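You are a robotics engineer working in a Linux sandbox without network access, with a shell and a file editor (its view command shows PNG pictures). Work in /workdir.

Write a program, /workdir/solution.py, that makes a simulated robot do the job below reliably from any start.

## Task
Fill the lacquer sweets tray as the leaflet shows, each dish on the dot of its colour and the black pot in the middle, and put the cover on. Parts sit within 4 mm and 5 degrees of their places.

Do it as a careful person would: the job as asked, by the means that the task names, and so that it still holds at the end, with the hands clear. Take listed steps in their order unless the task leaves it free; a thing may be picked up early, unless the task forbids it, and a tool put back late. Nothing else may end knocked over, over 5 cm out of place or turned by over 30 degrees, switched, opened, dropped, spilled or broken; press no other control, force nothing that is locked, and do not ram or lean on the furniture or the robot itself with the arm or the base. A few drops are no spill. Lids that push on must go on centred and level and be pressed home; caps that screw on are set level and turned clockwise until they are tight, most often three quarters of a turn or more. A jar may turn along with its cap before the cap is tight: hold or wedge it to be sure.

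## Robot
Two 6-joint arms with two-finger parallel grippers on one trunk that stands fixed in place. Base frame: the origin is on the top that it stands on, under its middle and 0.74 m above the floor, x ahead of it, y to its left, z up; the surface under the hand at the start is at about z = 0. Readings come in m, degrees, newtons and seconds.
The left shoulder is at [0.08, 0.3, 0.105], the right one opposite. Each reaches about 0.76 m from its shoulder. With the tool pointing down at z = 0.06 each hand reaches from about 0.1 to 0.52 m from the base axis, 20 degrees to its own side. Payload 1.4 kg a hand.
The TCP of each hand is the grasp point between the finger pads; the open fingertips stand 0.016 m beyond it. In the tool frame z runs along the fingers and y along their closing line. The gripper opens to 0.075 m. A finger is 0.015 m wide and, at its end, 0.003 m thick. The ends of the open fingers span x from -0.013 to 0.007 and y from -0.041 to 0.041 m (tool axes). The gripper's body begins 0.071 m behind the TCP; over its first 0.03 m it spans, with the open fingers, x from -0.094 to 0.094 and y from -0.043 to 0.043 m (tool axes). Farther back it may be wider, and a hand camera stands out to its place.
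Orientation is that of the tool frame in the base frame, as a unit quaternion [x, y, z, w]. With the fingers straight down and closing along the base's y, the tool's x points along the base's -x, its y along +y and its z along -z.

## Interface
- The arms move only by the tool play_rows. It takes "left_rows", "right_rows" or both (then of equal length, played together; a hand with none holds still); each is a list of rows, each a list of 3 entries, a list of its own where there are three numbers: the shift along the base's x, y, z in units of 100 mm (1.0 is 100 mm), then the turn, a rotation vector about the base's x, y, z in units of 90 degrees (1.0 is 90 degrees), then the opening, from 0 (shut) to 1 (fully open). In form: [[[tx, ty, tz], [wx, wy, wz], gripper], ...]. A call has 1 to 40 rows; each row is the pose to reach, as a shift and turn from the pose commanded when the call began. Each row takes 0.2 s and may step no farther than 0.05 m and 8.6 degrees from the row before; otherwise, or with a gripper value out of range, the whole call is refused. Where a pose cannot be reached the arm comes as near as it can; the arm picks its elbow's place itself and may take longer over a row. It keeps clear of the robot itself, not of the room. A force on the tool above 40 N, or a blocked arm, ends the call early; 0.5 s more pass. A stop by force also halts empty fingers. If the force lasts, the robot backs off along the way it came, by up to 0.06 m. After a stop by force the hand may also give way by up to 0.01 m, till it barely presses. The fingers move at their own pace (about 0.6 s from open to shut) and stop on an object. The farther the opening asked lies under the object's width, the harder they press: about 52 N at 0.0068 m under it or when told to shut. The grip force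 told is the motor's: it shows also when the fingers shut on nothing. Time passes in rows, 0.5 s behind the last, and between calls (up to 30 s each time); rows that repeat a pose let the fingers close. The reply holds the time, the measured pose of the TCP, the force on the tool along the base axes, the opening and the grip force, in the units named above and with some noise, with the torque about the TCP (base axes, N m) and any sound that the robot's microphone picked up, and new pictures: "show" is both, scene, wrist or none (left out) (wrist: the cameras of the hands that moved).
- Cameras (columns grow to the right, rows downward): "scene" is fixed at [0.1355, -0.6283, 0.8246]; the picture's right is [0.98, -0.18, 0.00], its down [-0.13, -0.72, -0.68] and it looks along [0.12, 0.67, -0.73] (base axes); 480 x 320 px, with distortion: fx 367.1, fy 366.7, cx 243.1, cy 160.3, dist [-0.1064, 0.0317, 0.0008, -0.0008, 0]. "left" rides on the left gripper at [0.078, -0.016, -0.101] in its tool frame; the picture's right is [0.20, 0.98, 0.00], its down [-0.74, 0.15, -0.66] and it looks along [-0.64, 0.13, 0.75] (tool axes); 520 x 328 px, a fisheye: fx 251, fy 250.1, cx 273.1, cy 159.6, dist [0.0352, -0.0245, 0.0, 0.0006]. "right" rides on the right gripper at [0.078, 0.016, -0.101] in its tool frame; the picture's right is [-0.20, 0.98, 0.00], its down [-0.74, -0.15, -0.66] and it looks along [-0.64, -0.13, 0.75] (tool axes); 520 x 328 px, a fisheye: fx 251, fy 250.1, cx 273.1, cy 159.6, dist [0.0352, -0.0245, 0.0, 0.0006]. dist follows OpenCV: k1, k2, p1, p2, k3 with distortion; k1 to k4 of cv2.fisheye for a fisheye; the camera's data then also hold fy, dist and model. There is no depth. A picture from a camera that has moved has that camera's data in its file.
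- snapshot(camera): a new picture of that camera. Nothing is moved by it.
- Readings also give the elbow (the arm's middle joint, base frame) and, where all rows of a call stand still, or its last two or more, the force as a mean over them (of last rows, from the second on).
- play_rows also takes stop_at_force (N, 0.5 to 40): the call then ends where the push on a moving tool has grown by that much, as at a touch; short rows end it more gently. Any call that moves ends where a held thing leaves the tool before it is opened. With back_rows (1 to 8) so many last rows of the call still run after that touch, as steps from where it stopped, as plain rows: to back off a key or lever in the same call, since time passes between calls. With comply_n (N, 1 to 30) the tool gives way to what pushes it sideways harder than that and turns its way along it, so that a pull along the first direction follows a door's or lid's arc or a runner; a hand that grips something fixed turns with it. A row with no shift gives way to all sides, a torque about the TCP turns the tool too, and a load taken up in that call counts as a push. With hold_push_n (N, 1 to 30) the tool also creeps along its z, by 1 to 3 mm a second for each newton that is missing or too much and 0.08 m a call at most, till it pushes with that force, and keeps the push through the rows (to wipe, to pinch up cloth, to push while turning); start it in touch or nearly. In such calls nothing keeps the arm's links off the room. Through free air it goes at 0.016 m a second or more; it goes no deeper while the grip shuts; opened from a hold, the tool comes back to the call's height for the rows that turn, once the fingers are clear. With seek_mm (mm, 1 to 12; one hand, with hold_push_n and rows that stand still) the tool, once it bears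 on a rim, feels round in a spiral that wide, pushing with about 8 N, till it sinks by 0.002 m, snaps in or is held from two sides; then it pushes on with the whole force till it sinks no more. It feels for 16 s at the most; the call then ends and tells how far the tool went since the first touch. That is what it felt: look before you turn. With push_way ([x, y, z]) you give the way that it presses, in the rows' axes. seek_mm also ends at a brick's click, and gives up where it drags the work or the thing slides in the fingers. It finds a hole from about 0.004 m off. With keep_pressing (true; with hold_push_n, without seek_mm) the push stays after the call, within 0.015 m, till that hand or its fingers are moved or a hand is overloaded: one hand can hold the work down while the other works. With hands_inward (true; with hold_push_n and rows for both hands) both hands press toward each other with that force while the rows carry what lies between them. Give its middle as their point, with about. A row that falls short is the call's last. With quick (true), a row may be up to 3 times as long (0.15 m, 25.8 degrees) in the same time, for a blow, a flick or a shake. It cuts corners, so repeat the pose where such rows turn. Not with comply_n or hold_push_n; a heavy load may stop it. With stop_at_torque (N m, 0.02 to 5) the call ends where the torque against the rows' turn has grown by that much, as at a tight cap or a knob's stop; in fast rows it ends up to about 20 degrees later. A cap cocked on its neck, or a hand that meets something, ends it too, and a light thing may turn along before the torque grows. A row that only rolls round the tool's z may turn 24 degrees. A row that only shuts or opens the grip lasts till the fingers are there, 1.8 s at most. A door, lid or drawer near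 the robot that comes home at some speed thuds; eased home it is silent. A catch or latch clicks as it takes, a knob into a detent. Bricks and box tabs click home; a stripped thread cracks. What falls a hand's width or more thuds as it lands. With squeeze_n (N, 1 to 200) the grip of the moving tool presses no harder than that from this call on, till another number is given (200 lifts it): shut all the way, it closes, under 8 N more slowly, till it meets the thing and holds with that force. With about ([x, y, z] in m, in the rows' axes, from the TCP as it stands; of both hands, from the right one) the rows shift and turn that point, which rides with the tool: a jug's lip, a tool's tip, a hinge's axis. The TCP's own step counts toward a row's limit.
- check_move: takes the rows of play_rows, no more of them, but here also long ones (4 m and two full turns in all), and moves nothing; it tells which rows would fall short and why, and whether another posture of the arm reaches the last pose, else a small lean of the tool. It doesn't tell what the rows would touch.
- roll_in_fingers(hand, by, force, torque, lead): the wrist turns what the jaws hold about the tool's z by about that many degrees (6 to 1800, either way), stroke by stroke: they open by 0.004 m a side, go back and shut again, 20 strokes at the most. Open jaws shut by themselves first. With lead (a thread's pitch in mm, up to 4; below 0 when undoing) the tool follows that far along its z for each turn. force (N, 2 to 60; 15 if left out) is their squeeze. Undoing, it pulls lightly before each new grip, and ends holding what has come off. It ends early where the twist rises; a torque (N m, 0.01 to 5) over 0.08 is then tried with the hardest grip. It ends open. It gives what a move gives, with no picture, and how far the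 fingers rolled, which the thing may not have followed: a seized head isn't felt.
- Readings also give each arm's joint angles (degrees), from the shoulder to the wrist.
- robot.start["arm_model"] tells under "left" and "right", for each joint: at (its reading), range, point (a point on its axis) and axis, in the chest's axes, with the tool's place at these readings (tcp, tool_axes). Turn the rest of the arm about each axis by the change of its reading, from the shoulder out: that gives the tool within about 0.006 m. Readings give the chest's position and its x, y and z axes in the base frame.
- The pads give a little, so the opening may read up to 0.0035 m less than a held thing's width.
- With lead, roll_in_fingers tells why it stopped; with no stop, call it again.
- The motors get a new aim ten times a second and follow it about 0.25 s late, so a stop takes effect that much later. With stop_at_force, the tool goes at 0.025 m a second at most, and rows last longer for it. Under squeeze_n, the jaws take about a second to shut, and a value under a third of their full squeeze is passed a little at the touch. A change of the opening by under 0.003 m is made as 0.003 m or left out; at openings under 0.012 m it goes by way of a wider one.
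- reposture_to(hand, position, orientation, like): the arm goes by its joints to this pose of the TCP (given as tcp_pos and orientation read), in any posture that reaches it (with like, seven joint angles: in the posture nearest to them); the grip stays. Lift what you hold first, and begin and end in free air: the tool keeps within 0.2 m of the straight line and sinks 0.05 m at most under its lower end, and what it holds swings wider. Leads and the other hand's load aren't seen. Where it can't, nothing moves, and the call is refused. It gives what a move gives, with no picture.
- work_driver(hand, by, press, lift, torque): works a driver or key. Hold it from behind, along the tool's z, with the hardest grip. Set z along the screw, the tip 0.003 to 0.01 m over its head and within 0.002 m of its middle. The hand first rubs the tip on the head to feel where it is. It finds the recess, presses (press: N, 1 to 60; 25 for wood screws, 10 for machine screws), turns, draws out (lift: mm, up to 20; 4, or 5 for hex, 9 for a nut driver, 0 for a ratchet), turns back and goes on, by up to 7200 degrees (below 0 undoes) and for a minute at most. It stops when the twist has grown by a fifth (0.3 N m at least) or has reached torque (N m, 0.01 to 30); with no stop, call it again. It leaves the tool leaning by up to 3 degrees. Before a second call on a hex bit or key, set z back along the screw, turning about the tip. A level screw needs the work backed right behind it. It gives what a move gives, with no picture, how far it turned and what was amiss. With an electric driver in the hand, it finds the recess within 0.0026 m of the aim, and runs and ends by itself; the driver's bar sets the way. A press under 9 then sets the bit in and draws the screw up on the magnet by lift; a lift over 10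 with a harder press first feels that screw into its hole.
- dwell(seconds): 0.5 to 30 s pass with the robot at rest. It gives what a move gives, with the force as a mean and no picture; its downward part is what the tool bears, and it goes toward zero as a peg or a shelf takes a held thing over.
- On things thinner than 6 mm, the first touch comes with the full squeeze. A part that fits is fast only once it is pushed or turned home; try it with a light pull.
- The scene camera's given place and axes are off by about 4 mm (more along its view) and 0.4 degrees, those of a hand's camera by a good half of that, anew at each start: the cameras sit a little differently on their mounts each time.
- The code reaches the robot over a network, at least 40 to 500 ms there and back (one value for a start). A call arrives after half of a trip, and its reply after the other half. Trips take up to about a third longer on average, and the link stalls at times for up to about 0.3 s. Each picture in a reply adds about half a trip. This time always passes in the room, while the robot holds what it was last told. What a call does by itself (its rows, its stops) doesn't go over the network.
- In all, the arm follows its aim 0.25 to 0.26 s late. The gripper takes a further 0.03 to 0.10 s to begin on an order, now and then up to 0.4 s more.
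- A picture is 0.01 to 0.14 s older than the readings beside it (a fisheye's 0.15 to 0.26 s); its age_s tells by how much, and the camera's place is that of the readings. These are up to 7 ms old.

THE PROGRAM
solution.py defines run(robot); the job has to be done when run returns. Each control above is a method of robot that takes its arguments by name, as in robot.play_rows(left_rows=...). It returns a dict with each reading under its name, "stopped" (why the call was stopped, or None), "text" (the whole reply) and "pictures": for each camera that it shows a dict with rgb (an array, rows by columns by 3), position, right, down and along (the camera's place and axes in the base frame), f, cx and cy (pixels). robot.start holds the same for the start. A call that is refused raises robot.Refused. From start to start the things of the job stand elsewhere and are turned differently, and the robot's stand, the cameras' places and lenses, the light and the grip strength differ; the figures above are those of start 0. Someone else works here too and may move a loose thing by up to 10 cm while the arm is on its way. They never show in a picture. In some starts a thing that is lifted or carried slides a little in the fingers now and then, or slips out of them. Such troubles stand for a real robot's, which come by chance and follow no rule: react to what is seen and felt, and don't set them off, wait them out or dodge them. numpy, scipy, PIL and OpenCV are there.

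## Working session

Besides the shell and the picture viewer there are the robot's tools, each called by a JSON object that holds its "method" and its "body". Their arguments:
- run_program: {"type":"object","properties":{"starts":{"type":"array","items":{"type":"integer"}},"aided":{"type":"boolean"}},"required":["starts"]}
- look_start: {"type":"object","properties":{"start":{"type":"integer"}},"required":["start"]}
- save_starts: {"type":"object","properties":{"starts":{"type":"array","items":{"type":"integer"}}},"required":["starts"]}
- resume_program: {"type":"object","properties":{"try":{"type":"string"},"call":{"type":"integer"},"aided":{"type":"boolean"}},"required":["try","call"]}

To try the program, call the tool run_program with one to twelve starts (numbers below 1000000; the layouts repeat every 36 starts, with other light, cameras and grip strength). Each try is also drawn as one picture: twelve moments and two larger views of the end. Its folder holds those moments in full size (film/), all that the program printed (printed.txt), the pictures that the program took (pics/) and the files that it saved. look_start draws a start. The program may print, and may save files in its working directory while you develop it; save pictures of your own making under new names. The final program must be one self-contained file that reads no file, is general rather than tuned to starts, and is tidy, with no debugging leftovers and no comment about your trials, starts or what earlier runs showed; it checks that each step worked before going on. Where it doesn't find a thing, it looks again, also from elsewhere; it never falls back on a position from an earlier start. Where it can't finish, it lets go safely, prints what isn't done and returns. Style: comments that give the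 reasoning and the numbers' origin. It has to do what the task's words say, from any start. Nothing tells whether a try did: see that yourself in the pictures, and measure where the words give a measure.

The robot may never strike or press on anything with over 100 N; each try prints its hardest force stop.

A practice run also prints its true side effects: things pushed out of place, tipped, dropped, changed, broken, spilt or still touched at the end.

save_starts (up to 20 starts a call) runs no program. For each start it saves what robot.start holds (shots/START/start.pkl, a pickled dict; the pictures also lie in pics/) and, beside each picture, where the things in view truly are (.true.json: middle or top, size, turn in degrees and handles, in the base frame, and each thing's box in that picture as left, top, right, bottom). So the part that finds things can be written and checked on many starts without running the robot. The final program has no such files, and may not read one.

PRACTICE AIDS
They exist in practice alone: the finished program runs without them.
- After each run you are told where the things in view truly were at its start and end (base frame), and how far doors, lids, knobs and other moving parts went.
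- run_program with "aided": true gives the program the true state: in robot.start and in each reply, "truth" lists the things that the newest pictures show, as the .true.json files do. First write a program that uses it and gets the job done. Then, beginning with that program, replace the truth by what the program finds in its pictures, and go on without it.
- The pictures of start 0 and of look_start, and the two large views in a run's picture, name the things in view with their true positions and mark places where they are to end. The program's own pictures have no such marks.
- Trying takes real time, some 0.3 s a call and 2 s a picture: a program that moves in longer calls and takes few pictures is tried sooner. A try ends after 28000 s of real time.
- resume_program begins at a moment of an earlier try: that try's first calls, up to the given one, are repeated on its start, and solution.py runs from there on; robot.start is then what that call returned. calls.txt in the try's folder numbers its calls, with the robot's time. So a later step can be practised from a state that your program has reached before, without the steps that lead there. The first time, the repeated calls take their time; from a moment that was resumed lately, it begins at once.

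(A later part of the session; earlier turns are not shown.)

```bash
cd /workdir; cat parts/30_vision.py
```

```text
# ---------------------------------------------------------------- seeing

TABLE_LOW, TABLE_HIGH = np.array([-0.04, -0.72]), np.array([0.74, 0.72])  # where things can stand


TW,AW=0.8,0.7
def ramp(value, zero, one):
    return np.clip((value - zero) / (one - zero), 0, 1)


def pick(image, pixels):
    """The image's values at fractional pixel positions."""
    flat = pixels.reshape(-1, 2).astype(np.float32)
    grid = np.zeros((-(-len(flat) // 1024) * 1024, 2), np.float32)  # remap wants a modest 2-D grid
    grid[:len(flat)] = flat
    values = cv2.remap(image, grid.reshape(-1, 1024, 2), None, cv2.INTER_LINEAR)
    return values.reshape(len(grid), -1)[:len(flat)].reshape(pixels.shape[:-1] + image.shape[2:])


def finger(width, sign):
    """One finger in the tool frame: a wedge that leans back toward the wrist's roll axis."""
    corners = [(0.007, 0, 0.016), (-0.003, 0, 0.016), (0.007, 0.003, 0.016), (-0.003, 0.003, 0.016),
               (-0.014, 0, 0.006), (0.022, 0, -0.071), (0.022, 0.019, -0.066),
               (-0.062, 0, -0.062), (-0.045, 0.030, -0.071)]
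    return Solid([(x, sign * (width / 2 + y), z) for x, y, z in corners])


class Jaws:
    """Both fingers, as things that stand in the camera's way."""

    def __init__(self, width):
        self.screens = [finger(width, sign) for sign in (-1, 1)]


class View:
    """One picture, with the camera's pose and a map of how well each pixel matches each colour."""

    TABLE = np.array([100.0, 135.0, 105.0])  # the green top under neutral light
    RAYS = {}

    def __init__(self, picture):
        self.focus = np.array([picture["f"], picture["fy"]])
        self.centre = np.array([picture["cx"], picture["cy"]])
        self.lens, self.fisheye = np.array(picture["dist"], float), picture["model"] == "fisheye"
        axes = np.array([picture["right"], picture["down"], picture["along"]], float).T
        self.read = shift(*picture["position"])
        self.read[:3, :3] = Rotation.from_matrix(axes).as_matrix()
        self.pose = self.read
        self.hand, self.q = None, None  # the arm that took it, and its joint readings
        self.carried = []               # shape and pose (camera frame) of a part in the fingers
        self.rgb = picture["rgb"].astype(np.float32)
        self.rays = self.pixel_rays()
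        self.open = np.ones(self.rgb.shape[:2], np.float32)  # zero where the robot is in the way
        self.open[:3], self.open[-3:], self.open[:, :3], self.open[:, -3:] = 0, 0, 0, 0
        if self.fisheye:
            self.open[self.rays[..., 2] < np.cos(58 * DEG)] = 0  # the lens's dark border

    def project(self, points):
        """Pixels of points in the camera's frame."""
        k = self.lens
        if self.fisheye:
            radius = np.hypot(points[..., 0], points[..., 1]) + 1e-12
            angle = np.minimum(np.arctan2(radius, points[..., 2]), 1.5)
            s = angle * angle
            bent = angle * (1 + s * (k[0] + s * (k[1] + s * (k[2] + s * k[3]))))
            return points[..., :2] * (bent / radius)[..., None] * self.focus + self.centre
        flat = np.clip(points[..., :2] / np.maximum(points[..., 2:], 1e-3), -1.5, 1.5)
        x, y, s = flat[..., 0], flat[..., 1], (flat ** 2).sum(-1)
        gain = 1 + s * (k[0] + s * (k[1] + s * k[4]))
        return np.stack([x * gain + 2 * k[2] * x * y + k[3] * (s + 2 * x * x),
                         y * gain + 2 * k[3] * x * y + k[2] * (s + 2 * y * y)], -1) * self.focus + self.centre

    def pixel_rays(self):
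        key = (*self.focus, *self.centre, *self.lens)
        if key not in self.RAYS:
            height, width = self.rgb.shape[:2]
            pixels = np.dstack(np.meshgrid(np.arange(width), np.arange(height))).reshape(-1, 1, 2)
            K = np.array([[self.focus[0], 0, self.centre[0]], [0, self.focus[1], self.centre[1]], [0, 0, 1]])
            undistort = cv2.fisheye.undistortPoints if self.fisheye else cv2.undistortPoints
            flat = undistort(pixels.astype(float), K, self.lens).reshape(height, width, 2)
            self.RAYS[key] = unit(np.dstack([flat, np.ones((height, width))]))
        return self.RAYS[key]

    def ground(self, z):
        """Where each pixel's ray meets the level z."""
        rays = self.rays @ self.pose[:3, :3].T
        return self.pose[:2, 3] + rays[..., :2] * (self.pose[2, 3] - z) / np.maximum(-rays[..., 2:], 1e-3)

    def mask(self, solid, T, grow):
        """Pixels covered by a solid at the pose T in the camera's frame."""
        corners = apply(T, solid.corners)
        t = np.linspace(0, 1, 7)[:, None, None, None]
        points = (corners[:, None] * t + corners[None] * (1 - t)).reshape(-1, 3)  # edges look curved
        points = points[points[:, 2] > 0.01]
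        covered = np.zeros(self.open.shape, np.uint8)
        if len(points) > 2:
            hull = cv2.convexHull(self.project(points).round().astype(np.int32))
            cv2.fillConvexPoly(covered, hull, 1)
            if grow:
                cv2.polylines(covered, [hull], True, 1, 2 * grow)
        return covered > 0

    def classify(self):
        """Balance the colours on the table, then rate each pixel. Glare only adds white, so
        hue is trusted more than saturation or brightness."""
        smooth = cv2.GaussianBlur(self.rgb, (0, 0), 0.7)
        ground = self.ground(0)
        on_top = (np.abs(ground - [0.33, 0]) < [0.33, 0.65]).all(-1) & (self.open > 0)
        share = smooth / (smooth.sum(-1, keepdims=True) + 1)
        greenish = (on_top & (share[..., 1] > share[..., 0] + 0.02) & (share[..., 1] > share[..., 2] + 0.03)
                    & (share[..., 0] > 0.24) & (smooth[..., 1] > 45))
        top = np.median(smooth[greenish], 0) if greenish.sum() > 500 else self.TABLE
        gain = (self.TABLE / top).astype(np.float32)
        self.image = smooth * gain
        hsv = cv2.cvtColor(cv2.GaussianBlur(self.rgb, (0, 0), 1.0) * gain, cv2.COLOR_RGB2HSV)
        hue, sat, value = hsv[..., 0], hsv[..., 1], hsv[..., 2] / self.TABLE[1]

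        def near(centre, full, none):
            return ramp(np.abs(wrap(hue - centre, 360)), none, full)

        vivid = ramp(sat * value, 0.06, 0.13)
        maps = dict(
            red=near(357, 12, 22) * ramp(sat, 0.15, 0.40) * vivid,
            yellow=near(50, 9, 19) * ramp(sat, 0.25, 0.50) * vivid,
            green=near(140, 25, 40) * ramp(sat, 0.33, 0.52) * vivid,
            orange=near(23, 8, 16) * ramp(sat, 0.25, 0.50) * vivid,
            blue=near(213, 20, 40) * ramp(sat, 0.25, 0.50) * vivid,
            white=ramp(sat, 0.20, 0.10) * ramp(value, 0.35, 0.55),
            black=ramp(value, 0.45, 0.25) * ramp(sat * value, 0.16, 0.09),
            table=near(128, 25, 45) * ramp(sat, 0.06, 0.14) * ramp(sat, 0.52, 0.38) * ramp(value, 0.2, 0.35),
            gold=near(38, 14, 30) * ramp(sat, 0.25, 0.50) * vivid,
            light=np.log(value + 0.1), dark=-np.log(10 * value + 1), any=0 * value)
        maps["none"] = 1 - np.maximum(maps["table"], maps["black"] * 0.5)
        self.maps = np.stack([maps[colour] for colour in COLOURS]).astype(np.float32)
        return self

    def rate(self, colour, pixels):
        """How well each pixel matches the colour that goes with it."""
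        height, width = self.open.shape
        stacked = np.clip(pixels, 0, [width - 1, height - 1])
        stacked[..., 1] += colour * height
        return pick(self.maps.reshape(-1, width), stacked)

    def shows(self, points, others):
        """Which points (in the camera's frame) are in the picture and not behind other things."""
        shows = pick(self.open, self.project(points)) > 0.99
        for shape, T in others:
            back = inv(T)
            for solid in shape.screens:  # slightly shrunk, so that nothing hides its own edges
                shows &= ~solid.hides(back[:3, 3], apply(back, points), -0.0003)
        return shows


def match(view, shape, poses):
    """How well a part at each of these poses (camera frame) explains the colours, from 0 to 1.
    Hidden points count as a little evidence against, so that nothing is found where it cannot be seen."""
    eyes = -np.einsum("nij,ni->nj", poses[:, :3, :3], poses[:, :3, 3])
    score = 1
    for samples in (shape.patches, shape.halo):
        pixels = view.project(apply(poses, samples["point"]))
        weight = samples.facing(eyes) * samples["weight"]
        rating, shown = view.rate(samples["colour"], pixels), pick(view.open, pixels)
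        if samples is shape.halo:
            rating = 0.5 * (1 - rating) + 0.5 * view.rate(COLOURS.index("table"), pixels)
        score = score * (weight * shown * rating).sum(1) / ((weight * (0.8 * shown + 0.2)).sum(1) + 1e-9)
    return score


def search(view, shape, seeds, scatter, rng):
    """Best pose near the seeds: keep the best, scatter copies of them ever less, and repeat."""
    poses = np.array(seeds)
    for narrowing in (1, 0.7, 0.5, 0.3, 0.2, 0.1):
        copies = poses[rng.integers(len(poses), size=max(500, 2 * len(poses)))]
        copies[::3] = copies[::3] @ rng.choice(shape.twins, len(copies[::3]))
        copies = copies @ to_pose(rng.normal(size=(len(copies), 6)) * scatter * narrowing)
        poses = np.concatenate([poses, copies])
        scores = match(view, shape, poses)
        poses = poses[np.argsort(-scores)[:25]]
    return poses[0], scores.max()


class Fit:
    """A pose in the camera's frame, its information matrix (part's frame), the share of the
    visible edges that the picture bears out, and their summed weight."""

    def __init__(self, pose, information, support, amount):
        self.pose, self.information, self.support, self.amount = pose, information, support, amount
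        self.match = 0.0

    def merit(self):
        """Colours and edges both have to agree, on enough of the part."""
        return self.match * self.support * min(1.0, self.amount / 40)


def visible_edges(view, group, T, others):
    """The edge points of a group that show: place, pixel, direction and normal in the picture
    (toward the side of known colour), colour and weight."""
    rows, screens = [], list(others) + [(shape, T @ place) for shape, place, _ in group]
    for shape, place, trust in group:
        edges, P = shape.edges, T @ place
        points, eye = apply(P, edges["point"]), inv(P)[:3, 3]
        facing = edges.facing(eye)
        keep = facing > 0.03
        keep[keep] = view.shows(points[keep], screens)
        pixels = view.project(points[keep])
        way, side = (view.project(points[keep] + 0.001 * edges[name][keep] @ P[:3, :3].T) - pixels
                     for name in ("way", "side"))
        normal = unit(way)[:, ::-1] * [1, -1]
        normal *= np.sign((normal * side).sum(1))[:, None]
        # Glossy walls seen at a grazing angle mirror their surroundings.
        weight = trust * edges["weight"][keep] * ramp(facing[keep], 0, 0.3)
        rows.append((apply(place, edges["point"][keep]), pixels, way, normal, edges["colour"][keep], weight))
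    return [np.concatenate(column) for column in zip(*rows)]


def colour_steps(view, pixels, way, normal, colour, reach):
    """Where along each normal the colour changes fastest, and how much each such step looks
    like the edge: it has to be clear and to have the part's colour on the right side, with
    another colour or a darker shade of it on the other. Where glare has bleached the part, it is
    enough that the table ends there."""
    offsets = np.arange(-reach - 2.5, reach + 2.6, 0.5)
    line = pixels[:, None] + offsets[:, None] * normal[:, None]
    profile = sum(pick(view.image, line + t * way[:, None]) for t in (-1, 0, 1)) / 3
    rating = view.rate(colour[:, None], line)
    light, table = (view.rate(COLOURS.index(name), line) for name in ("light", "table"))
    step = np.linalg.norm(profile[:, 5:-3] - profile[:, 3:-5], axis=-1)
    left, mid, right = step[:, :-2], step[:, 1:-1], step[:, 2:]
    peak = (mid >= left) & (mid > right)
    where = offsets[5:-5] + 0.25 * (left - right) / np.minimum(left - 2 * mid + right, -1e-6) * peak
    inside, outside = np.s_[:, 9:-1], np.s_[:, 1:-9]
    right_way = np.max([ramp(rating[inside] - rating[outside], 0.0, 0.35),
                        ramp(rating[inside], 0.2, 0.8) * ramp(light[inside] - light[outside], 0.05, 0.25),
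                        TW * ramp(table[outside] - table[inside], 0.2, 0.7)], axis=0)
    right_way[colour == COLOURS.index("any")] = AW
    return where, peak * ramp(mid, 2, 9) * (0.05 + 0.95 * right_way) * pick(view.open, line[:, 5:-5])


def fit_edges(view, group, start, prior, sigma, others=(), reaches=(8, 6, 4, 3, 2.5, 2.5)):
    """Fit a rigid group of (shape, pose in the group, weight) to the picture's edges.

    All colour steps within reach pull on an edge point, nearer ones more, and the reach shrinks
    as the pose settles. `prior` with `sigma` holds what the picture does not tell."""
    T = start
    for reach in reaches:
        points, pixels, way, normal, colour, weight = visible_edges(view, group, T, others)
        if len(points) < 12:
            return Fit(T, np.zeros((6, 6)), 0.0, 0.0)
        where, strength = colour_steps(view, pixels, way, normal, colour, reach)
        moved = T @ to_pose(1e-4 * np.eye(6))
        slopes = ((view.project(apply(moved, points)) - pixels) * normal).sum(-1).T / 1e-4
        change, pull = np.zeros(6), np.diag(sigma ** -2.0)
        off_prior = to_vector(inv(prior) @ T)
        for width in np.linspace(reach / 2, reach / 3, 4):
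            miss = where - (slopes @ change)[:, None]
            belief = strength * np.exp(-0.5 * (miss / width) ** 2)
            belief /= belief.sum(1, keepdims=True) + 0.15
            # Neighbouring points err together, so each counts as good to only 1.5 px.
            information = (slopes.T * weight * belief.sum(1)) @ slopes / 1.5 ** 2
            gradient = slopes.T @ (weight * (belief * where).sum(1)) / 1.5 ** 2
            change = np.linalg.solve(information + pull, gradient - pull @ off_prior)
        T = T @ to_pose(change)
    agrees = (strength * (np.abs(miss) < 1.2)).max(1)
    return Fit(T, information, (agrees * weight).sum() / weight.sum(), (agrees * weight).sum())


def fit_in_hand(view, name, tool, width, seen, fresh):
    """Fit a held part that was last seen at this pose; `tool` is the tool's pose (both in the
    camera's frame). The jaws let it slide only along their faces. Against a background of its own
    colour few of its edges show, so a slide is believed only if it explains clearly more of them."""
    place = inv(tool) @ seen
    group = [(SHAPES[name], place, 1.0)]
    jaws = [(Jaws(width + 0.008), tool)]  # set wide, so that the edges between them stay in sight
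    twist = 4 if name == "cover" else 1.2 if fresh else 0.4  # the knob is round
    sliding = np.r_[np.array([twist, 10, twist]) * DEG, 0.008, 0.0025 if fresh else 0.0004, 0.008]
    best = fit_edges(view, group, tool, tool, sliding if fresh else spread(0.3, 0.3, 0.3, 0.3), jaws)
    if best.support < 0.8:
        starts = [shift(x, 0, z) @ rot_y(a * DEG) for x, z, a in
                  [(0, 0, 0), (0, 0.006, 0), (0, 0.012, 0), (0.007, 0.003, 0), (-0.007, 0.003, 0),
                   (0, 0.003, 10), (0, 0.003, -10), (0, 0.003, 22), (0, 0.003, -22)]]
        slid = max((fit_edges(view, group, tool @ start, tool @ start, sliding, jaws) for start in starts),
                   key=lambda fit: fit.support)
        if slid.support > 1.15 * best.support + 0.02:
            best = slid
    best.pose = best.pose @ place
    return best


def blobs(view, name, ignore):
    """Likely places of a part: for each blob of its colour, the points of the table under it."""
    colour = {"pot": "black", "cover": "red", "tray": "red"}.get(name, name)
    shape = SHAPES[name]
    ground = view.ground(0.6 * shape.height)
    inside = ((ground > TABLE_LOW) & (ground < TABLE_HIGH)).all(-1)
    mask = (view.maps[COLOURS.index(colour)] > 0.5) & (view.open > 0) & inside & ~ignore
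    joined = cv2.morphologyEx(mask.astype(np.uint8), cv2.MORPH_CLOSE, np.ones((5, 5), np.uint8))
    count, labels, stats, _ = cv2.connectedComponentsWithStats(joined)
    found = []
    for label in 1 + np.argsort(-stats[1:, cv2.CC_STAT_AREA])[:5]:
        points = ground[labels == label]
        if len(points) >= 15 and np.ptp(points, axis=0).max() > 0.6 * shape.radius:
            found.append(points)
    return found
```

```bash
cd /workdir; cat parts/40_estimate.py parts/50_arm.py
```

```text
# ---------------------------------------------------------------- where things truly are


class Estimate:
    """Kalman filter over the arms' errors and the places of the things that lie flat on the table.

    The joint readings are off by some degrees, so every fitted part also calibrates the arm that
    saw it. Per arm the state holds constant joint offsets, offsets that hold only near the present
    posture (play and sag), and the camera's slip on its mount; per part x, y and yaw."""

    STEADY = np.array([1.2, 1.2, 1.2, 1.5, 1.8, 3.5]) * DEG
    PASSING = np.array([0.25, 0.35, 0.35, 0.35, 0.3, 0.3]) * DEG
    SLOTS = {name: 36 + 3 * i for i, name in enumerate(STEPS + ["tray"])}

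    def __init__(self, mounts):
        self.mounts = mounts
        arm = np.r_[self.STEADY, self.PASSING, spread(0.25, 0.25, 1.5, 1.5)]
        self.x = np.zeros(36 + 3 * len(self.SLOTS))
        self.P = np.diag(np.r_[arm, arm, np.ones(3 * len(self.SLOTS))] ** 2)
        self.posture = {hand: np.zeros(6) for hand in HANDS}

    def offsets(self, hand, x=None):
        i, x = 18 * HANDS.index(hand), self.x if x is None else x
        return x[i:i + 6] + x[i + 6:i + 12]

    def mount(self, hand, x=None):
        i, x = 18 * HANDS.index(hand), self.x if x is None else x
        return self.mounts[hand] @ to_pose(x[i + 12:i + 18])

    def camera(self, hand, q, x=None):
        return forward(hand, q + self.offsets(hand, x)) @ self.mount(hand, x)

    def part(self, name, x=None):
        i, x = self.SLOTS[name], self.x if x is None else x
        return shift(x[i], x[i + 1]) @ rot_z(x[i + 2])

    def arrive(self, hand, q):
        """The farther the arm has moved, the less of its passing error stays."""
        kept = 0.9 * np.exp(-np.abs(q - self.posture[hand]).max() / (50 * DEG))
        self.posture[hand] = q
        rows = 18 * HANDS.index(hand) + np.arange(6, 12)
        self.x[rows] *= kept
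        self.P[rows] *= kept
        self.P[:, rows] *= kept
        self.P[rows, rows] += (1 - kept ** 2) * self.PASSING ** 2

    def put(self, name, T):
        """Start a part afresh at about this pose."""
        rows = self.SLOTS[name] + np.arange(3)
        self.x[rows] = T[0, 3], T[1, 3], yaw_of(T)
        self.P[rows], self.P[:, rows] = 0, 0
        self.P[rows, rows] = 0.05 ** 2, 0.05 ** 2, 0.3 ** 2

    def loosen(self, name):
        """Allow for a part having been nudged."""
        rows = self.SLOTS[name] + np.arange(3)
        self.P[rows, rows] += 0.002 ** 2, 0.002 ** 2, DEG ** 2

    def observe(self, name, hand, q, fit):
        """Take in a fit, unless it contradicts the state; tell whether it was taken."""
        noise = 4 * np.linalg.inv(fit.information + np.eye(6)) + np.diag(spread(0.4, 0.2, 0.3, 0.4) ** 2)
        if name != "tray":  # small parts give their distance less surely
            sight = unit(inv(fit.pose)[:3, 3])
            noise[3:, 3:] += np.outer(sight, sight) * (0.012 * np.linalg.norm(fit.pose[:3, 3])) ** 2
        seen = fit.pose @ nearest_turn(name, fit.pose, inv(self.camera(hand, q)) @ self.part(name))

        def miss(x):
            return to_vector(inv(seen) @ inv(self.camera(hand, q, x)) @ self.part(name, x))

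        residual, H = miss(self.x), np.zeros((6, len(self.x)))
        for i in np.r_[18 * HANDS.index(hand) + np.arange(18), self.SLOTS[name] + np.arange(3)]:
            H[:, i] = (miss(self.x + 1e-5 * np.eye(len(self.x))[i]) - residual) / 1e-5
        S = H @ self.P @ H.T + noise
        if residual @ np.linalg.solve(S, residual) > 30:  # six degrees of freedom
            return False
        gain = np.linalg.solve(S, H @ self.P).T
        self.x -= gain @ residual
        self.P -= gain @ S @ gain.T
        return True


def nearest_turn(name, T, goal):
    """The turn of a symmetric part that brings its pose T nearest to the goal."""
    period = 2 * np.pi / SHAPES[name].turns
    angle = yaw_of(inv(T) @ goal)
    return rot_z(angle - wrap(angle, period))


# ---------------------------------------------------------------- moving

FULL_OPENING = 0.075


class Setback(Exception):
    """A step did not go as planned; the job looks again and plans anew."""


def read_pose(reply, hand):
    T = shift(*reply[hand + "_tcp_pos"])
    T[:3, :3] = Rotation.from_quat(reply[hand + "_orientation"]).as_matrix()
    return T


def gap(A, B):
    """Distance and angle between two poses."""
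    v = to_vector(inv(A) @ B)
    return np.linalg.norm(v[3:]), np.linalg.norm(v[:3])


def line(A, B):
    """Closely spaced poses along the straight way from A to B."""
    v = to_vector(inv(A) @ B)
    count = int(max(np.linalg.norm(v[3:]) / 0.008, np.linalg.norm(v[:3]) / (2 * DEG))) + 1
    return list(A @ to_pose(np.outer(np.arange(1, count + 1) / count, v)))


def skin(solid, step):
    """Points all over a solid's surface, for testing clearances."""
    hull, points = ConvexHull(solid.corners), [solid.corners]
    for a, b, c in solid.corners[hull.simplices]:
        for start, end in zip(*(np.linspace(a, d, 2 + int(np.ptp([a, b, c], axis=0).max() / step)) for d in (b, c))):
            points.append(np.linspace(start, end, 2 + int(np.linalg.norm(end - start) / step)))
    points = np.vstack(points)
    return points[np.unique((points / step).round() + 0.0, axis=0, return_index=True)[1]]


# The gripper's body with its camera, and the wrist behind it (tool frame).
BODY = np.vstack([skin(box((-0.094, 0.100), (-0.046, 0.046), (-0.115, -0.071)), 0.02),
                  skin(box((-0.085, -0.005), (-0.04, 0.04), (-0.27, -0.115)), 0.04)])
FINGER = skin(finger(0, 1), 0.008)


def finger_points(width):
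    one = FINGER + [0, width / 2, 0]
    return np.vstack([one, one * [1, -1, 1]])


class Arm:
    """One arm, addressed in true poses: the estimated joint offsets are taken out of every command."""

    def __init__(self, robot, hand, estimate):
        self.robot, self.hand, self.estimate = robot, hand, estimate
        self.opening = FULL_OPENING
        self.held = None          # name of the part in the fingers
        self.held_seen = None     # its pose in the camera's frame
        self.trim = np.zeros(6)   # what friction and load need on top of the command
        self.read(robot.start)
        self.command = read_pose(robot.start, hand)
        self.adrift = True        # whether `command` is only a guess from the readings

    def read(self, reply):
        self.q = joints(self.hand, read_pose(reply, self.hand))
        self.width, self.posture = reply[self.hand + "_grip_width"], list(reply[self.hand + "_joint angles"])

    def anchor(self):
        """Rows count from the commanded pose, which is known exactly only after an absolute move."""
        if self.adrift:
            quaternion = Rotation.from_matrix(self.command[:3, :3]).as_quat()
            self.read(self.robot.reposture_to(hand=self.hand, position=self.command[:3, 3].tolist(),
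                                              orientation=quaternion.tolist(), like=self.posture))
            self.adrift = False

    def has_dropped(self):
        """The pads give by up to 3.5 mm; jaws that close twice as far have lost their part."""
        return self.held is not None and self.width < GRIPS[self.held].width - 0.007

    def tool(self):
        return forward(self.hand, self.q + self.estimate.offsets(self.hand))

    def grasp(self):
        """The tool's pose in the frame of the part that it holds."""
        return inv(self.estimate.mount(self.hand) @ self.held_seen)

    def load(self):
        """Points on the fingers and on what they hold (tool frame)."""
        points = finger_points(max(self.opening, self.width))
        if self.held is None:
            return points
        return np.vstack([points, apply(inv(self.grasp()), skin(SHAPES[self.held].solids[0], 0.02))])

    def slack(self, T):
        """How far the tightest joint stays inside its range at each of these poses."""
        q = joints(self.hand, T) - self.estimate.offsets(self.hand)
        return np.minimum(q - LOWEST, HIGHEST - q).min(-1)

    def meets_itself(self, T):
        """Whether the robot would stop short of this pose to keep the gripper off either arm's column
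        or the camera off the upper arm. The distances are those at which check_move objects."""
        other_foot = foot(self.hand)[:2] * [1, -1]
        if np.linalg.norm(apply(T, BODY)[:, :2] - other_foot, axis=1).min() < 0.08:
            return True
        camera, *jaws = apply(T, np.array([[0.087, -0.017 * SIDE[self.hand], -0.118],
                                           [-0.025, 0.017, -0.05], [-0.025, -0.017, -0.05]]))
        if np.linalg.norm((camera - foot(self.hand))[:2]) > 0.3:
            return False
        off_arm = apply(inv(links(self.hand, joints(self.hand, T))[0]), camera[None])[0]
        return np.hypot(*off_arm[:2]) < 0.060 or min(np.hypot(*(p - foot(self.hand))[:2]) for p in jaws) < 0.122

    def raised(self, poses, floor):
        """The poses, lifted where needed to keep the fingers and their load above the floor."""
        poses = np.array(poses)
        poses[..., 2, 3] += np.maximum(floor - apply(poses, self.load())[..., 2].min(-1), 0)
        return poses

    def within_reach(self, poses):
        """The poses, with the fingers swung away from the arm's foot as little as it takes: that is
        how the wrist's short pitch range reaches high or far. No pose gets lower by it."""
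        load, angles, out = self.load(), np.arange(46) * DEG, []
        for T in poses:
            bearing = to_polar(self.hand, T)[0]
            leaned = to_pose(np.outer(angles, [np.sin(bearing), -np.cos(bearing), 0, 0, 0, 0])) @ T
            lowest = (leaned[:, 2, :3] @ load.T).min(1)
            leaned[:, :3, 3] = T[:3, 3] + np.outer(np.maximum(lowest[0] - lowest, 0), UP)
            slack = self.slack(leaned)
            if slack.max() < -2 * DEG:
                raise Setback("a pose is out of reach")
            out.append(leaned[np.minimum(slack, 0).argmax()])
        return np.array(out)

    def move(self, goal, **options):
        """Go straight to a pose nearby."""
        return self.play(self.within_reach(line(self.tool(), goal)), **options)

    def aim(self, T):
        """The pose to command for a true pose."""
        return forward(self.hand, joints(self.hand, T) + self.trim - self.estimate.offsets(self.hand))

    def rows(self, aims, opening):
        rows, turn = [], np.zeros(3)
        for T in aims:
            short = to_vector(T @ inv(self.command))[:3]
            turn = min(short, short - 2 * np.pi * unit(short), key=lambda v: np.linalg.norm(v - turn))
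            rows.append([(10 * (T[:3, 3] - self.command[:3, 3])).tolist(), (turn / (90 * DEG)).tolist(),
                         opening / FULL_OPENING])
        return {self.hand + "_rows": rows}

    def would_fall_short(self, way, opening):
        aims = [self.aim(way[i]) for i in np.linspace(0, len(way) - 1, 30).astype(int)]
        return any("fall short" in key for key in self.robot.check_move(**self.rows(aims, opening)))

    def play(self, poses, pace=0.03, pause=2, **options):
        """Follow closely spaced true poses at `pace` metres a row; tell why it stopped, if it did."""
        aims = [self.command]
        for T in poses:
            aims += line(aims[-1], self.aim(T))
        rows = [self.command]
        for aim, following in zip(aims[1:], aims[2:]):
            distance, angle = gap(rows[-1], following)
            if distance > pace or angle > min(8, 270 * pace) * DEG:
                rows.append(aim)
        rows = rows[1:] + [aims[-1]] * (1 + pause)
        for first in range(0, len(rows), 40):
            batch = rows[first:first + 40]
            reply = self.robot.play_rows(**self.rows(batch, self.opening), **options)
            self.read(reply)
            self.command = batch[-1]
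            stopped = reply["stopped"] or next((key for key in reply if "out of reach" in key), "")
            if stopped:  # the arm is then told to stay about where it is
                self.command, self.trim, self.adrift = read_pose(reply, self.hand), np.zeros(6), True
            if self.held is not None and "left the tool" in stopped or self.has_dropped():
                raise Setback("it slipped out of the fingers")
            if stopped:
                return stopped
        return None

    def settle(self, goal, tolerance, tries=3):
        """Friction leaves the arm a millimetre or two short: aim beyond until the readings agree."""
        goal = self.within_reach([goal])[0]
        for _ in range(tries):
            distance, angle = gap(self.tool(), goal)
            if distance < tolerance and angle < tolerance / 0.07:
                break
            error = joints(self.hand, goal) - self.estimate.offsets(self.hand) - self.q
            self.trim = np.clip(self.trim + 0.8 * error, -2 * DEG, 2 * DEG)
            self.play([goal], pause=1)

    def set_opening(self, width, **options):
        self.opening = min(width, FULL_OPENING)
        self.play([], pause=6 if width == 0 else 3, **options)

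    def look(self, fresh=False):
        """A picture from the hand, which also measures anew how a part sits in the fingers."""
        view = View(self.robot.snapshot(camera=self.hand)["pictures"][self.hand])
        view.hand, view.q = self.hand, joints(self.hand, view.read @ inv(self.estimate.mounts[self.hand]))
        self.q = view.q
        self.estimate.arrive(self.hand, view.q)
        view.pose = self.estimate.camera(self.hand, view.q)
        view.open[view.rays[..., 1] > 0.36] = 0  # the gripper's body
        view.classify()
        tool = inv(self.estimate.mount(self.hand))
        if self.held is not None:
            fit = fit_in_hand(view, self.held, tool, self.width, self.held_seen, fresh)
            if fit.support > 0.3:
                self.held_seen = fit.pose
            view.carried = [(SHAPES[self.held], self.held_seen)]
            for solid in SHAPES[self.held].masks:
                view.open[view.mask(solid, self.held_seen, 2)] = 0
        for solid in Jaws(self.width).screens:
            view.open[view.mask(solid, tool, 4)] = 0
        return view
```

```bash
cd /workdir; cat parts/60_world.py parts/70_plan.py
```

```text
# ---------------------------------------------------------------- keeping track of the parts


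class World:
    """Where every part is, as the pictures tell it."""

    def __init__(self, estimate):
        self.estimate = estimate
        self.flat = set()    # parts that lie flat on the table, with their places in the estimate
        self.askew = {}      # poses of the parts that do not
        self.seated = {}     # poses, in the tray's frame, of the parts that are in their places
        self.last_seen = {}  # where the parts were that have gone missing
        self.fallen = set()  # parts that may have come to lie on or against something
        self.rng = np.random.default_rng(0)

    def pose(self, name):
        if name in self.seated:
            return self.pose("tray") @ self.seated[name] if "tray" in self.flat else None
        return self.estimate.part(name) if name in self.flat else self.askew.get(name)

    def whereabouts(self, name):
        """Where a part is, or else where it was last."""
        return self.last_seen.get(name) if self.pose(name) is None else self.pose(name)

    def known(self):
        return [name for name in SHAPES if self.pose(name) is not None]

    def forget(self, name):
        self.flat.discard(name)
        self.askew.pop(name, None)
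        self.seated.pop(name, None)

    def lose(self, name, T):
        self.forget(name)
        self.last_seen[name] = T

    def lay(self, name, T):
        self.forget(name)
        self.flat.add(name)
        self.estimate.put(name, T)

    def model(self, name):
        """The shape to search for and the group to fit. Seated parts move with the tray and hide
        most of it, so they join its group."""
        if name != "tray":
            return SHAPES[name], [(SHAPES[name], np.eye(4), 1.0)]
        shape = tray_shape([part for part in self.seated if part in DOTS])
        return shape, [(shape, np.eye(4), 1.0)] + [(SHAPES[part], T, 0.3) for part, T in self.seated.items()]

    def screens(self, view, name):
        """The other things, which may stand in front of a part."""
        skip = {name, *self.seated} if name == "tray" else {name}
        return view.carried + [(SHAPES[other], inv(view.pose) @ self.pose(other))
                               for other in self.known() if other not in skip]

    def fit(self, view, name, start, prior, sigma, twins=False):
        """Fit a part's edges from this start (camera frame); for a dish, from its twins as well."""
        shape, group = self.model(name)
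        fits = []
        for twin in shape.twins if twins and name in DOTS else [np.eye(4)]:
            fits.append(fit_edges(view, group, start @ twin, prior @ twin, sigma, self.screens(view, name)))
            fits[-1].match = match(view, shape, fits[-1].pose[None])[0]
        return max(fits, key=Fit.merit)

    def peer(self, view):
        """Look at the filled tray through the cover's window; tell whether it is where it should be.
        Glare spoils the colours and many of the edges, so only poses near the expected one are tried."""
        T = inv(view.pose) @ self.pose("tray")
        starts = [T] + [T @ shift(*offset) for offset in hexagon(0.006)]
        fit = max((self.fit(view, "tray", start, start, spread(1, 2, 5, 3)) for start in starts),
                  key=lambda fit: fit.support)
        found = fit.support > 0.22 and fit.amount > 15 and self.estimate.observe("tray", view.hand, view.q, fit)
        view.pose = self.estimate.camera(view.hand, view.q)
        return found

    def track(self, view, name):
        """Fit a part where it is expected; None if it is not there."""
        T = inv(view.pose) @ self.pose(name)
        sigma = spread(2, 6, 15, 6) if name in self.flat else spread(8, 8, 15, 10)
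        fit = self.fit(view, name, T, T, sigma)
        if fit.support < 0.7:
            start = search(view, self.model(name)[0], [T], spread(0.7, 5, 8, 2), self.rng)[0]
            prior = T @ rot_z(yaw_of(inv(T) @ start))
            fit = max(fit, self.fit(view, name, start, prior, sigma, twins=True), key=Fit.merit)
        return fit if fit.support > 0.45 and fit.match > 0.15 and fit.amount > 15 else None

    def in_seat(self, view, name, place):
        """Fit a part that should lie in this place of the tray. Most of it is hidden there, so
        a pose off the floor is believed only if it explains clearly more."""
        T = inv(view.pose) @ self.pose("tray") @ place
        flat = self.fit(view, name, T, T, spread(0.7, 3, 3, 0.8))
        free = max(filter(None, [flat, self.track(view, name)]), key=lambda fit: fit.support)
        best = free if free.support > 1.15 * flat.support + 0.02 else flat
        return best if best.support > 0.4 else None

    def check_seat(self, view, name):
        """Count a part as seated only if the picture shows it so. On the floor between the ribs it
        is within 2 mm of its place; perched on a rib or the rim, it is higher or tilts by over 4 degrees."""
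        place = seat(name) @ nearest_turn(name, self.pose("tray") @ seat(name), self.pose(name))
        fit = self.in_seat(view, name, place)
        if fit is None:
            self.lose(name, self.pose(name))
            return
        self.forget(name)
        off = to_vector(inv(self.pose("tray") @ place) @ view.pose @ fit.pose)
        if np.hypot(*off[3:5]) < 0.0035 and off[5] < 0.004 and np.abs(off[:3]).max() < 4 * DEG:
            self.seated[name] = place
        else:
            self.askew[name] = view.pose @ fit.pose

    def taken(self, name, T):
        """Whether another thing stands here; the sweets in one dish can look like another dish."""
        middle = T[:3, 3] * [1, 1, 0] + 0.003 * UP
        return any(SHAPES[other].solids[0].distance(apply(inv(self.pose(other)), middle[None]))[0] < 0.01
                   for other in self.known() if other not in (name, "leaflet", *self.seated))

    def detect(self, view, name, fallen=False):
        """The best fit of a part anywhere in the picture, or None. A part that has fallen may lie
        on the tray or lean on something."""
        shape = self.model(name)[0]
        ignore = np.zeros(view.open.shape, bool)
        if name not in ("tray", "cover"):
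            for other in ["cover", "leaflet"] + ([] if fallen else ["tray"]):
                if self.pose(other) is not None:
                    ignore |= view.mask(SHAPES[other].solids[0], inv(view.pose) @ self.pose(other), 0)
        fits, back = [], inv(view.pose)
        for points in blobs(view, name, ignore):
            seeds = np.zeros((500, 6))
            seeds[:, 2] = self.rng.uniform(-np.pi, np.pi, len(seeds))
            # The blob may be the whole part or only its rim, so try its middle as well as its points.
            seeds[:, 3:5] = points[self.rng.integers(len(points), size=len(seeds))]
            seeds[::2, 3:5] = points.mean(0) + self.rng.normal(size=(250, 2)) * 0.3 * shape.radius
            seeds[:, 5] = self.rng.uniform(0, 0.045, len(seeds)) * fallen
            scatter = spread(10, 12, 10, 8) if fallen else spread(0.7, 12, 200 * shape.radius, 3)
            T, score = search(view, shape, back @ to_pose(seeds), scatter, self.rng)
            if score > 0.25 and (fallen or not self.taken(name, view.pose @ T)):
                prior = T if fallen else back @ levelled(view.pose @ T)
                sigma = spread(15, 10, 20, 20) if fallen else spread(2, 10, 30, 10)
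                fits.append(self.fit(view, name, T, prior, sigma, twins=True))
        return max((fit for fit in fits if fit.merit() > 0.25), key=Fit.merit, default=None)

    def find(self, view, name):
        fits = [self.detect(view, name), self.detect(view, name, fallen=True) if name in self.fallen else None]
        return max(filter(None, fits), key=Fit.merit, default=None)

    def record(self, view, name, fit):
        """Enter a fit: as another look at a part, as its new place, or as a pose off the table."""
        T = view.pose @ fit.pose
        if name in self.fallen and self.taken(name, T):
            self.forget(name)
            self.askew[name] = T
        elif not (name in self.flat and self.estimate.observe(name, view.hand, view.q, fit)):
            self.lay(name, T)
            if not self.estimate.observe(name, view.hand, view.q, fit) and name != "tray":
                self.flat.discard(name)
                self.askew[name] = T
        view.pose = self.estimate.camera(view.hand, view.q)

    def in_sight(self, view, name):
        """The share of a part's outline that should show in this picture, if it is near enough."""
        T = inv(view.pose) @ self.pose(name)
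        if np.linalg.norm(T[:3, 3]) > 0.45:
            return 0.0
        shape = SHAPES[name]
        return view.shows(apply(T, at_height(shape.outline, shape.height)), self.screens(view, name)).mean()

    def update(self, view, name):
        """Find a part in this picture, where it was or elsewhere; tell whether it was found."""
        fit = self.track(view, name) if self.pose(name) is not None else None
        fit = fit or self.find(view, name)
        if fit is not None:
            self.record(view, name, fit)
        return fit is not None

    def glance(self, view, skip):
        """Check on whatever else is in plain sight, since someone may have moved it."""
        for name in sorted(self.flat - set(skip)):
            if self.in_sight(view, name) > 0.7:
                self.update(view, name)

    def take_stock(self, views, names):
        """Find parts in a set of pictures. The best find says where a part is; the other finds
        that agree with it calibrate the arms."""
        finds = [(name, view, self.find(view, name)) for name in names for view in views]
        finds = sorted((find for find in finds if find[2]), key=lambda find: -find[2].merit())
        for name, view, fit in finds:
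            T = view.pose @ fit.pose
            if self.pose(name) is None and name in self.fallen:
                self.askew[name] = T
            elif self.pose(name) is None and not self.taken(name, T):
                self.lay(name, T)
            if name in self.flat and view.hand is not None:
                distance, angle = gap(T @ nearest_turn(name, T, self.pose(name)), self.pose(name))
                if distance < 0.06 and angle < 15 * DEG:
                    self.estimate.arrive(view.hand, view.q)
                    self.estimate.observe(name, view.hand, view.q, fit)
                    for other in views:
                        if other.hand is not None:
                            other.pose = self.estimate.camera(other.hand, other.q)

    def find_leaflet(self, views):
        """It only has to be kept clear of, so a coarse grid over the far side of the table will do."""
        grid = np.array([(0, 0, yaw * DEG, x, y, 0) for yaw in range(-114, -65, 6)
                         for x in np.arange(0.52, 0.74, 0.01) for y in np.arange(-0.4, 0.4, 0.02)])
        poses = to_pose(grid)
        scores = sum(match(view, SHAPES["leaflet"], inv(view.pose) @ poses) ** 2 for view in views)
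        if scores.max() > 0.15:
            self.askew["leaflet"] = poses[scores.argmax()]


# ---------------------------------------------------------------- planning

# The mast between the arms, which leans back from its socket, and each arm's base plate and column.
FIXTURES = [prism(hexagon(0.055), 0, 0.09),
            Solid([*at_height(hexagon(0.03), 0.09), *at_height(hexagon(0.03) - [0.13, 0], 0.6)])]
for _x, _y, _ in map(foot, HANDS):
    FIXTURES += [box((_x - 0.04, _x + 0.04), (_y - 0.10, _y + 0.10), (0, 0.02)),
                 prism(hexagon(0.035) + [_x, _y], 0, 0.10)]

EMPTY_FLOOR = 0.11  # empty fingers travel above the tallest loose thing, the cover's knob
SHAFT = 0.036       # the last of the way down lies between dishes, and has to be level
RELAY_COST = 3.0    # setting a part down for a new grip counts as much as a grip tilted by 35 degrees


class Grip:
    """The ways to hold a part: tool poses in its frame, each with a cost that grows with its tilt.

    The fingers reach only `depth` below the top, so that they stay some millimetres above the
    tray's rim (for a dish), the dishes (for the pot) or the flange under the cover's knob."""

    def __init__(self, top, depth, width, opening, turns, easy_tilt=20):
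        self.top, self.width, self.opening = top, width, opening
        self.release = width + 0.010
        pad, poses, costs = skin(finger(0, 1), 0.002), [], []
        for tilt in np.arange(-45, 46, 5) * DEG:
            points = apply(DOWN @ rot_y(tilt), pad)
            lowest = points[:, 2].min()
            touching = points[points[:, 2] < lowest + depth, 0]
            centred = shift(-(touching.min() + touching.max()) / 2, 0, top - depth - lowest)
            for turn in np.arange(turns) * 2 * np.pi / turns:
                poses.append(rot_z(turn) @ centred @ DOWN @ rot_y(tilt))
                costs.append((tilt / (easy_tilt * DEG)) ** 2)
        self.poses, self.costs = np.array(poses), np.array(costs)


GRIPS = dict.fromkeys(DOTS, Grip(DISH_TOP, 0.017, 0.056, FULL_OPENING, 2))  # by its two parallel walls
GRIPS["pot"] = Grip(POT_TOP, 0.016, 0.050, 0.070, 6)
GRIPS["cover"] = Grip(KNOB_TOP, 0.018, 0.026, 0.050, 12, easy_tilt=12)  # a tilted hand sees less through it


class Planner:
    """Chooses arms, grips, places to set a part down, and ways between them."""

    def __init__(self, world, arms):
        self.world, self.arms = world, arms

    def clearance(self, points, skip):
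        """The least distance of each set of points from the fixtures and the known things."""
        least = np.min([solid.distance(points).min(-1) for solid in FIXTURES], axis=0)
        for name in self.world.known():
            if name != skip:
                local = apply(inv(self.world.pose(name)), points)
                for solid in SHAPES[name].solids:
                    least = np.minimum(least, solid.distance(local).min(-1))
        return least

    def body_room(self, poses, skip):
        points = apply(poses, BODY)
        return np.minimum(self.clearance(points, skip), points[..., 2].min(-1))

    def strain(self, arm, poses, margin=2 * DEG):
        """A cost for coming near the joints' limits; infinite within the margin."""
        slack = arm.slack(poses)
        return np.where(slack < margin, np.inf, 1.5 * ramp(slack, 10 * DEG, 0) ** 2)

    def crowding(self, arm, poses, opening, name, cost, margin=0.0015):
        """Add to each finite cost one for the hand's coming near other things."""
        cost, possible = cost.copy(), np.isfinite(cost)
        if possible.any():
            fingers = self.clearance(apply(poses[possible], finger_points(opening)), name)
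            room = np.minimum(fingers, self.body_room(poses[possible], name) / 4)
            blocked = (room < margin) | [arm.meets_itself(T) for T in poses[possible]]
            cost[possible] += np.where(blocked, np.inf, ramp(room, 0.005, 0))
        return cost

    def seats(self, name):
        tray, turns = self.world.whereabouts("tray"), SHAPES[name].turns
        return np.array([tray @ seat(name) @ rot_z(2 * np.pi * k / turns) for k in range(turns)])

    def seat_costs(self, arm, name, grasps, leeway=0):
        """The cost of seating a part, by grasp and by turn of the part. A plan keeps margins from
        the joints' limits and the neighbours; `leeway` gives them up once the part is in hand."""
        poses, margin = self.seats(name) @ grasps[:, None], (2 - leeway) * DEG
        cost = np.maximum(self.strain(arm, poses, margin), self.strain(arm, shift(z=SHAFT) @ poses, margin))
        return self.crowding(arm, poses, GRIPS[name].release, name, cost, 0.0015 * (1 - leeway))

    def spots(self, name):
        """Free places on the table, each with the cost of seating the part from there."""
        shape, grip = SHAPES[name], GRIPS[name]
        places = np.array([(x, y, 0) for x in np.arange(0.17, 0.52, 0.025) for y in np.arange(-0.45, 0.46, 0.025)])
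        circle = at_height(hexagon(shape.radius), 0.005)
        room = self.clearance(places[:, None] + np.vstack([circle, circle / 2]), name)
        yaws = np.arange(0, 360 / shape.turns, 20) * DEG
        free = room > 0.02
        spots = to_pose([(0, 0, yaw, *place) for place in places[free] for yaw in yaws] or np.zeros((0, 6)))
        onward = np.full(len(spots), np.inf)
        for arm in self.arms:
            costs = grip.costs + self.seat_costs(arm, name, grip.poses).min(1)
            for grasp, cost in zip(grip.poses[np.isfinite(costs)], costs[np.isfinite(costs)]):
                onward = np.minimum(onward, cost + self.strain(arm, spots @ grasp, 4 * DEG))
        onward += np.repeat(ramp(room[free], 0.07, 0.02), len(yaws))
        return spots[np.isfinite(onward)], onward[np.isfinite(onward)]

    def picks(self, name, tried, relay):
        """The ways to pick a part up, for seating it directly or for a relay: cost, arm, opening,
        the tool's pose (part's frame) and the grasp that results. At the edge of its reach the
        hand may lean sideways: the jaws then right the part."""
        grip, found = GRIPS[name], []
        leans = np.array([0, -5, 5, -10, 10, -15, 15]) * DEG
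        picks = grip.poses[:, None] @ np.array([rot_x(lean) for lean in leans])
        poses = self.world.pose(name) @ picks
        spots, onward = self.spots(name) if relay else (None, None)
        for arm in self.arms:
            cost = grip.costs[:, None] + (leans / (4 * DEG)) ** 2 + self.strain(arm, poses)
            for i in np.flatnonzero(np.isfinite(cost).any(1)):
                if relay:
                    cost[i] += RELAY_COST + (self.strain(arm, spots @ grip.poses[i], 4 * DEG) + onward).min(initial=np.inf)
                else:
                    cost[i] += self.seat_costs(arm, name, grip.poses[i:i + 1]).min()
            for hand, failed in tried:  # try another way than one that has just failed
                alike = np.linalg.norm(to_vector(inv(failed) @ grip.poses)[:, :3], axis=1) < 8 * DEG
                cost[alike] += 2 * (hand == arm.hand)
            # A narrower opening fits between things, but leaves less room for error.
            for opening, risk in ((grip.opening, 0), (grip.release, 1 + (leans / (2 * DEG)) ** 2)):
                total = self.crowding(arm, poses, opening, name, cost + risk)
                found += [(total[i, k], arm, opening, picks[i, k], grip.poses[i])
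                          for i, k in np.argwhere(np.isfinite(total))]
        return found

    def options(self, name, tried):
        """The picks, best first. Relays take long to work out and are often not needed."""
        direct = sorted(self.picks(name, tried, False), key=lambda option: option[0])
        while direct and direct[0][0] < RELAY_COST:
            yield direct.pop(0)[1:]
        for option in sorted(direct + self.picks(name, tried, True), key=lambda option: option[0]):
            yield option[1:]

    def spot_for(self, arm):
        """Where to set down a part that cannot be seated as it is held."""
        name, grasp = arm.held, arm.grasp()
        spots, cost = self.spots(name)
        cost = cost + self.strain(arm, spots @ grasp) + 3 * np.linalg.norm(spots[:, :3, 3] - arm.tool()[:3, 3], axis=1)
        best = np.argsort(cost)[:100]
        cost = self.crowding(arm, spots[best] @ grasp, GRIPS[name].opening, name, cost[best])
        if not np.isfinite(cost).any():
            raise Setback("no free place to set the part down")
        return spots[best[cost.argmin()]]

    def floor(self, arm, poses):
        """How high a way has to keep. A load goes no higher than it must, but it allows for things
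        near the way having been moved into it, and for missing things, which may be anywhere."""
        if arm.held is None:
            return EMPTY_FLOOR
        floor, reach = 0.055, SHAPES[arm.held].radius + 0.10
        for name in set(SHAPES) - {"leaflet", arm.held}:
            T = self.world.pose(name)
            for solid in SHAPES[name].solids:
                corners = apply(shift(z=FLOOR) if T is None else T, solid.corners)
                if T is None or np.linalg.norm(poses[:, None, :2, 3] - corners[:, :2], axis=-1).min() < reach:
                    floor = max(floor, corners[:, 2].max() + 0.018)
        return floor

    def way(self, arm, goal):
        """Up, across and down. The way across bends in or out where the leaflet or the mast is near.
        None if there is no clear way."""
        start = arm.tool()
        a, b = to_polar(arm.hand, start), to_polar(arm.hand, goal)
        steps = np.linspace(0, 1, 2 + int((np.abs(b - a) / [0.04, 0.015, 0.015, 0.06, 0.06, 0.06]).max()))
        best, most, ends = None, -np.inf, 0.0
        for bend in (0, -0.05, 0.05, -0.10, 0.10, -0.18):
            across = np.array([from_polar(arm.hand, *(a + s * (b - a) + [0, bend * np.sin(np.pi * s), 0, 0, 0, 0]))
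                               for s in steps])
            across = arm.raised(across, self.floor(arm, across))
            try:
                up, across, down = map(arm.within_reach, (line(start, across[0]), across, line(across[-1], goal)))
            except Setback:
                continue
            room = np.minimum(self.body_room(across, None), self.clearance(apply(across, arm.load()), None))
            if room.min() > most:
                best, most, ends = [*up, *across, *down], room.min(), min(room[0], room[-1])
                if most > min(0.015, ends) - 0.002:
                    break
        return best if most > min(0, ends - 0.002) else None
```

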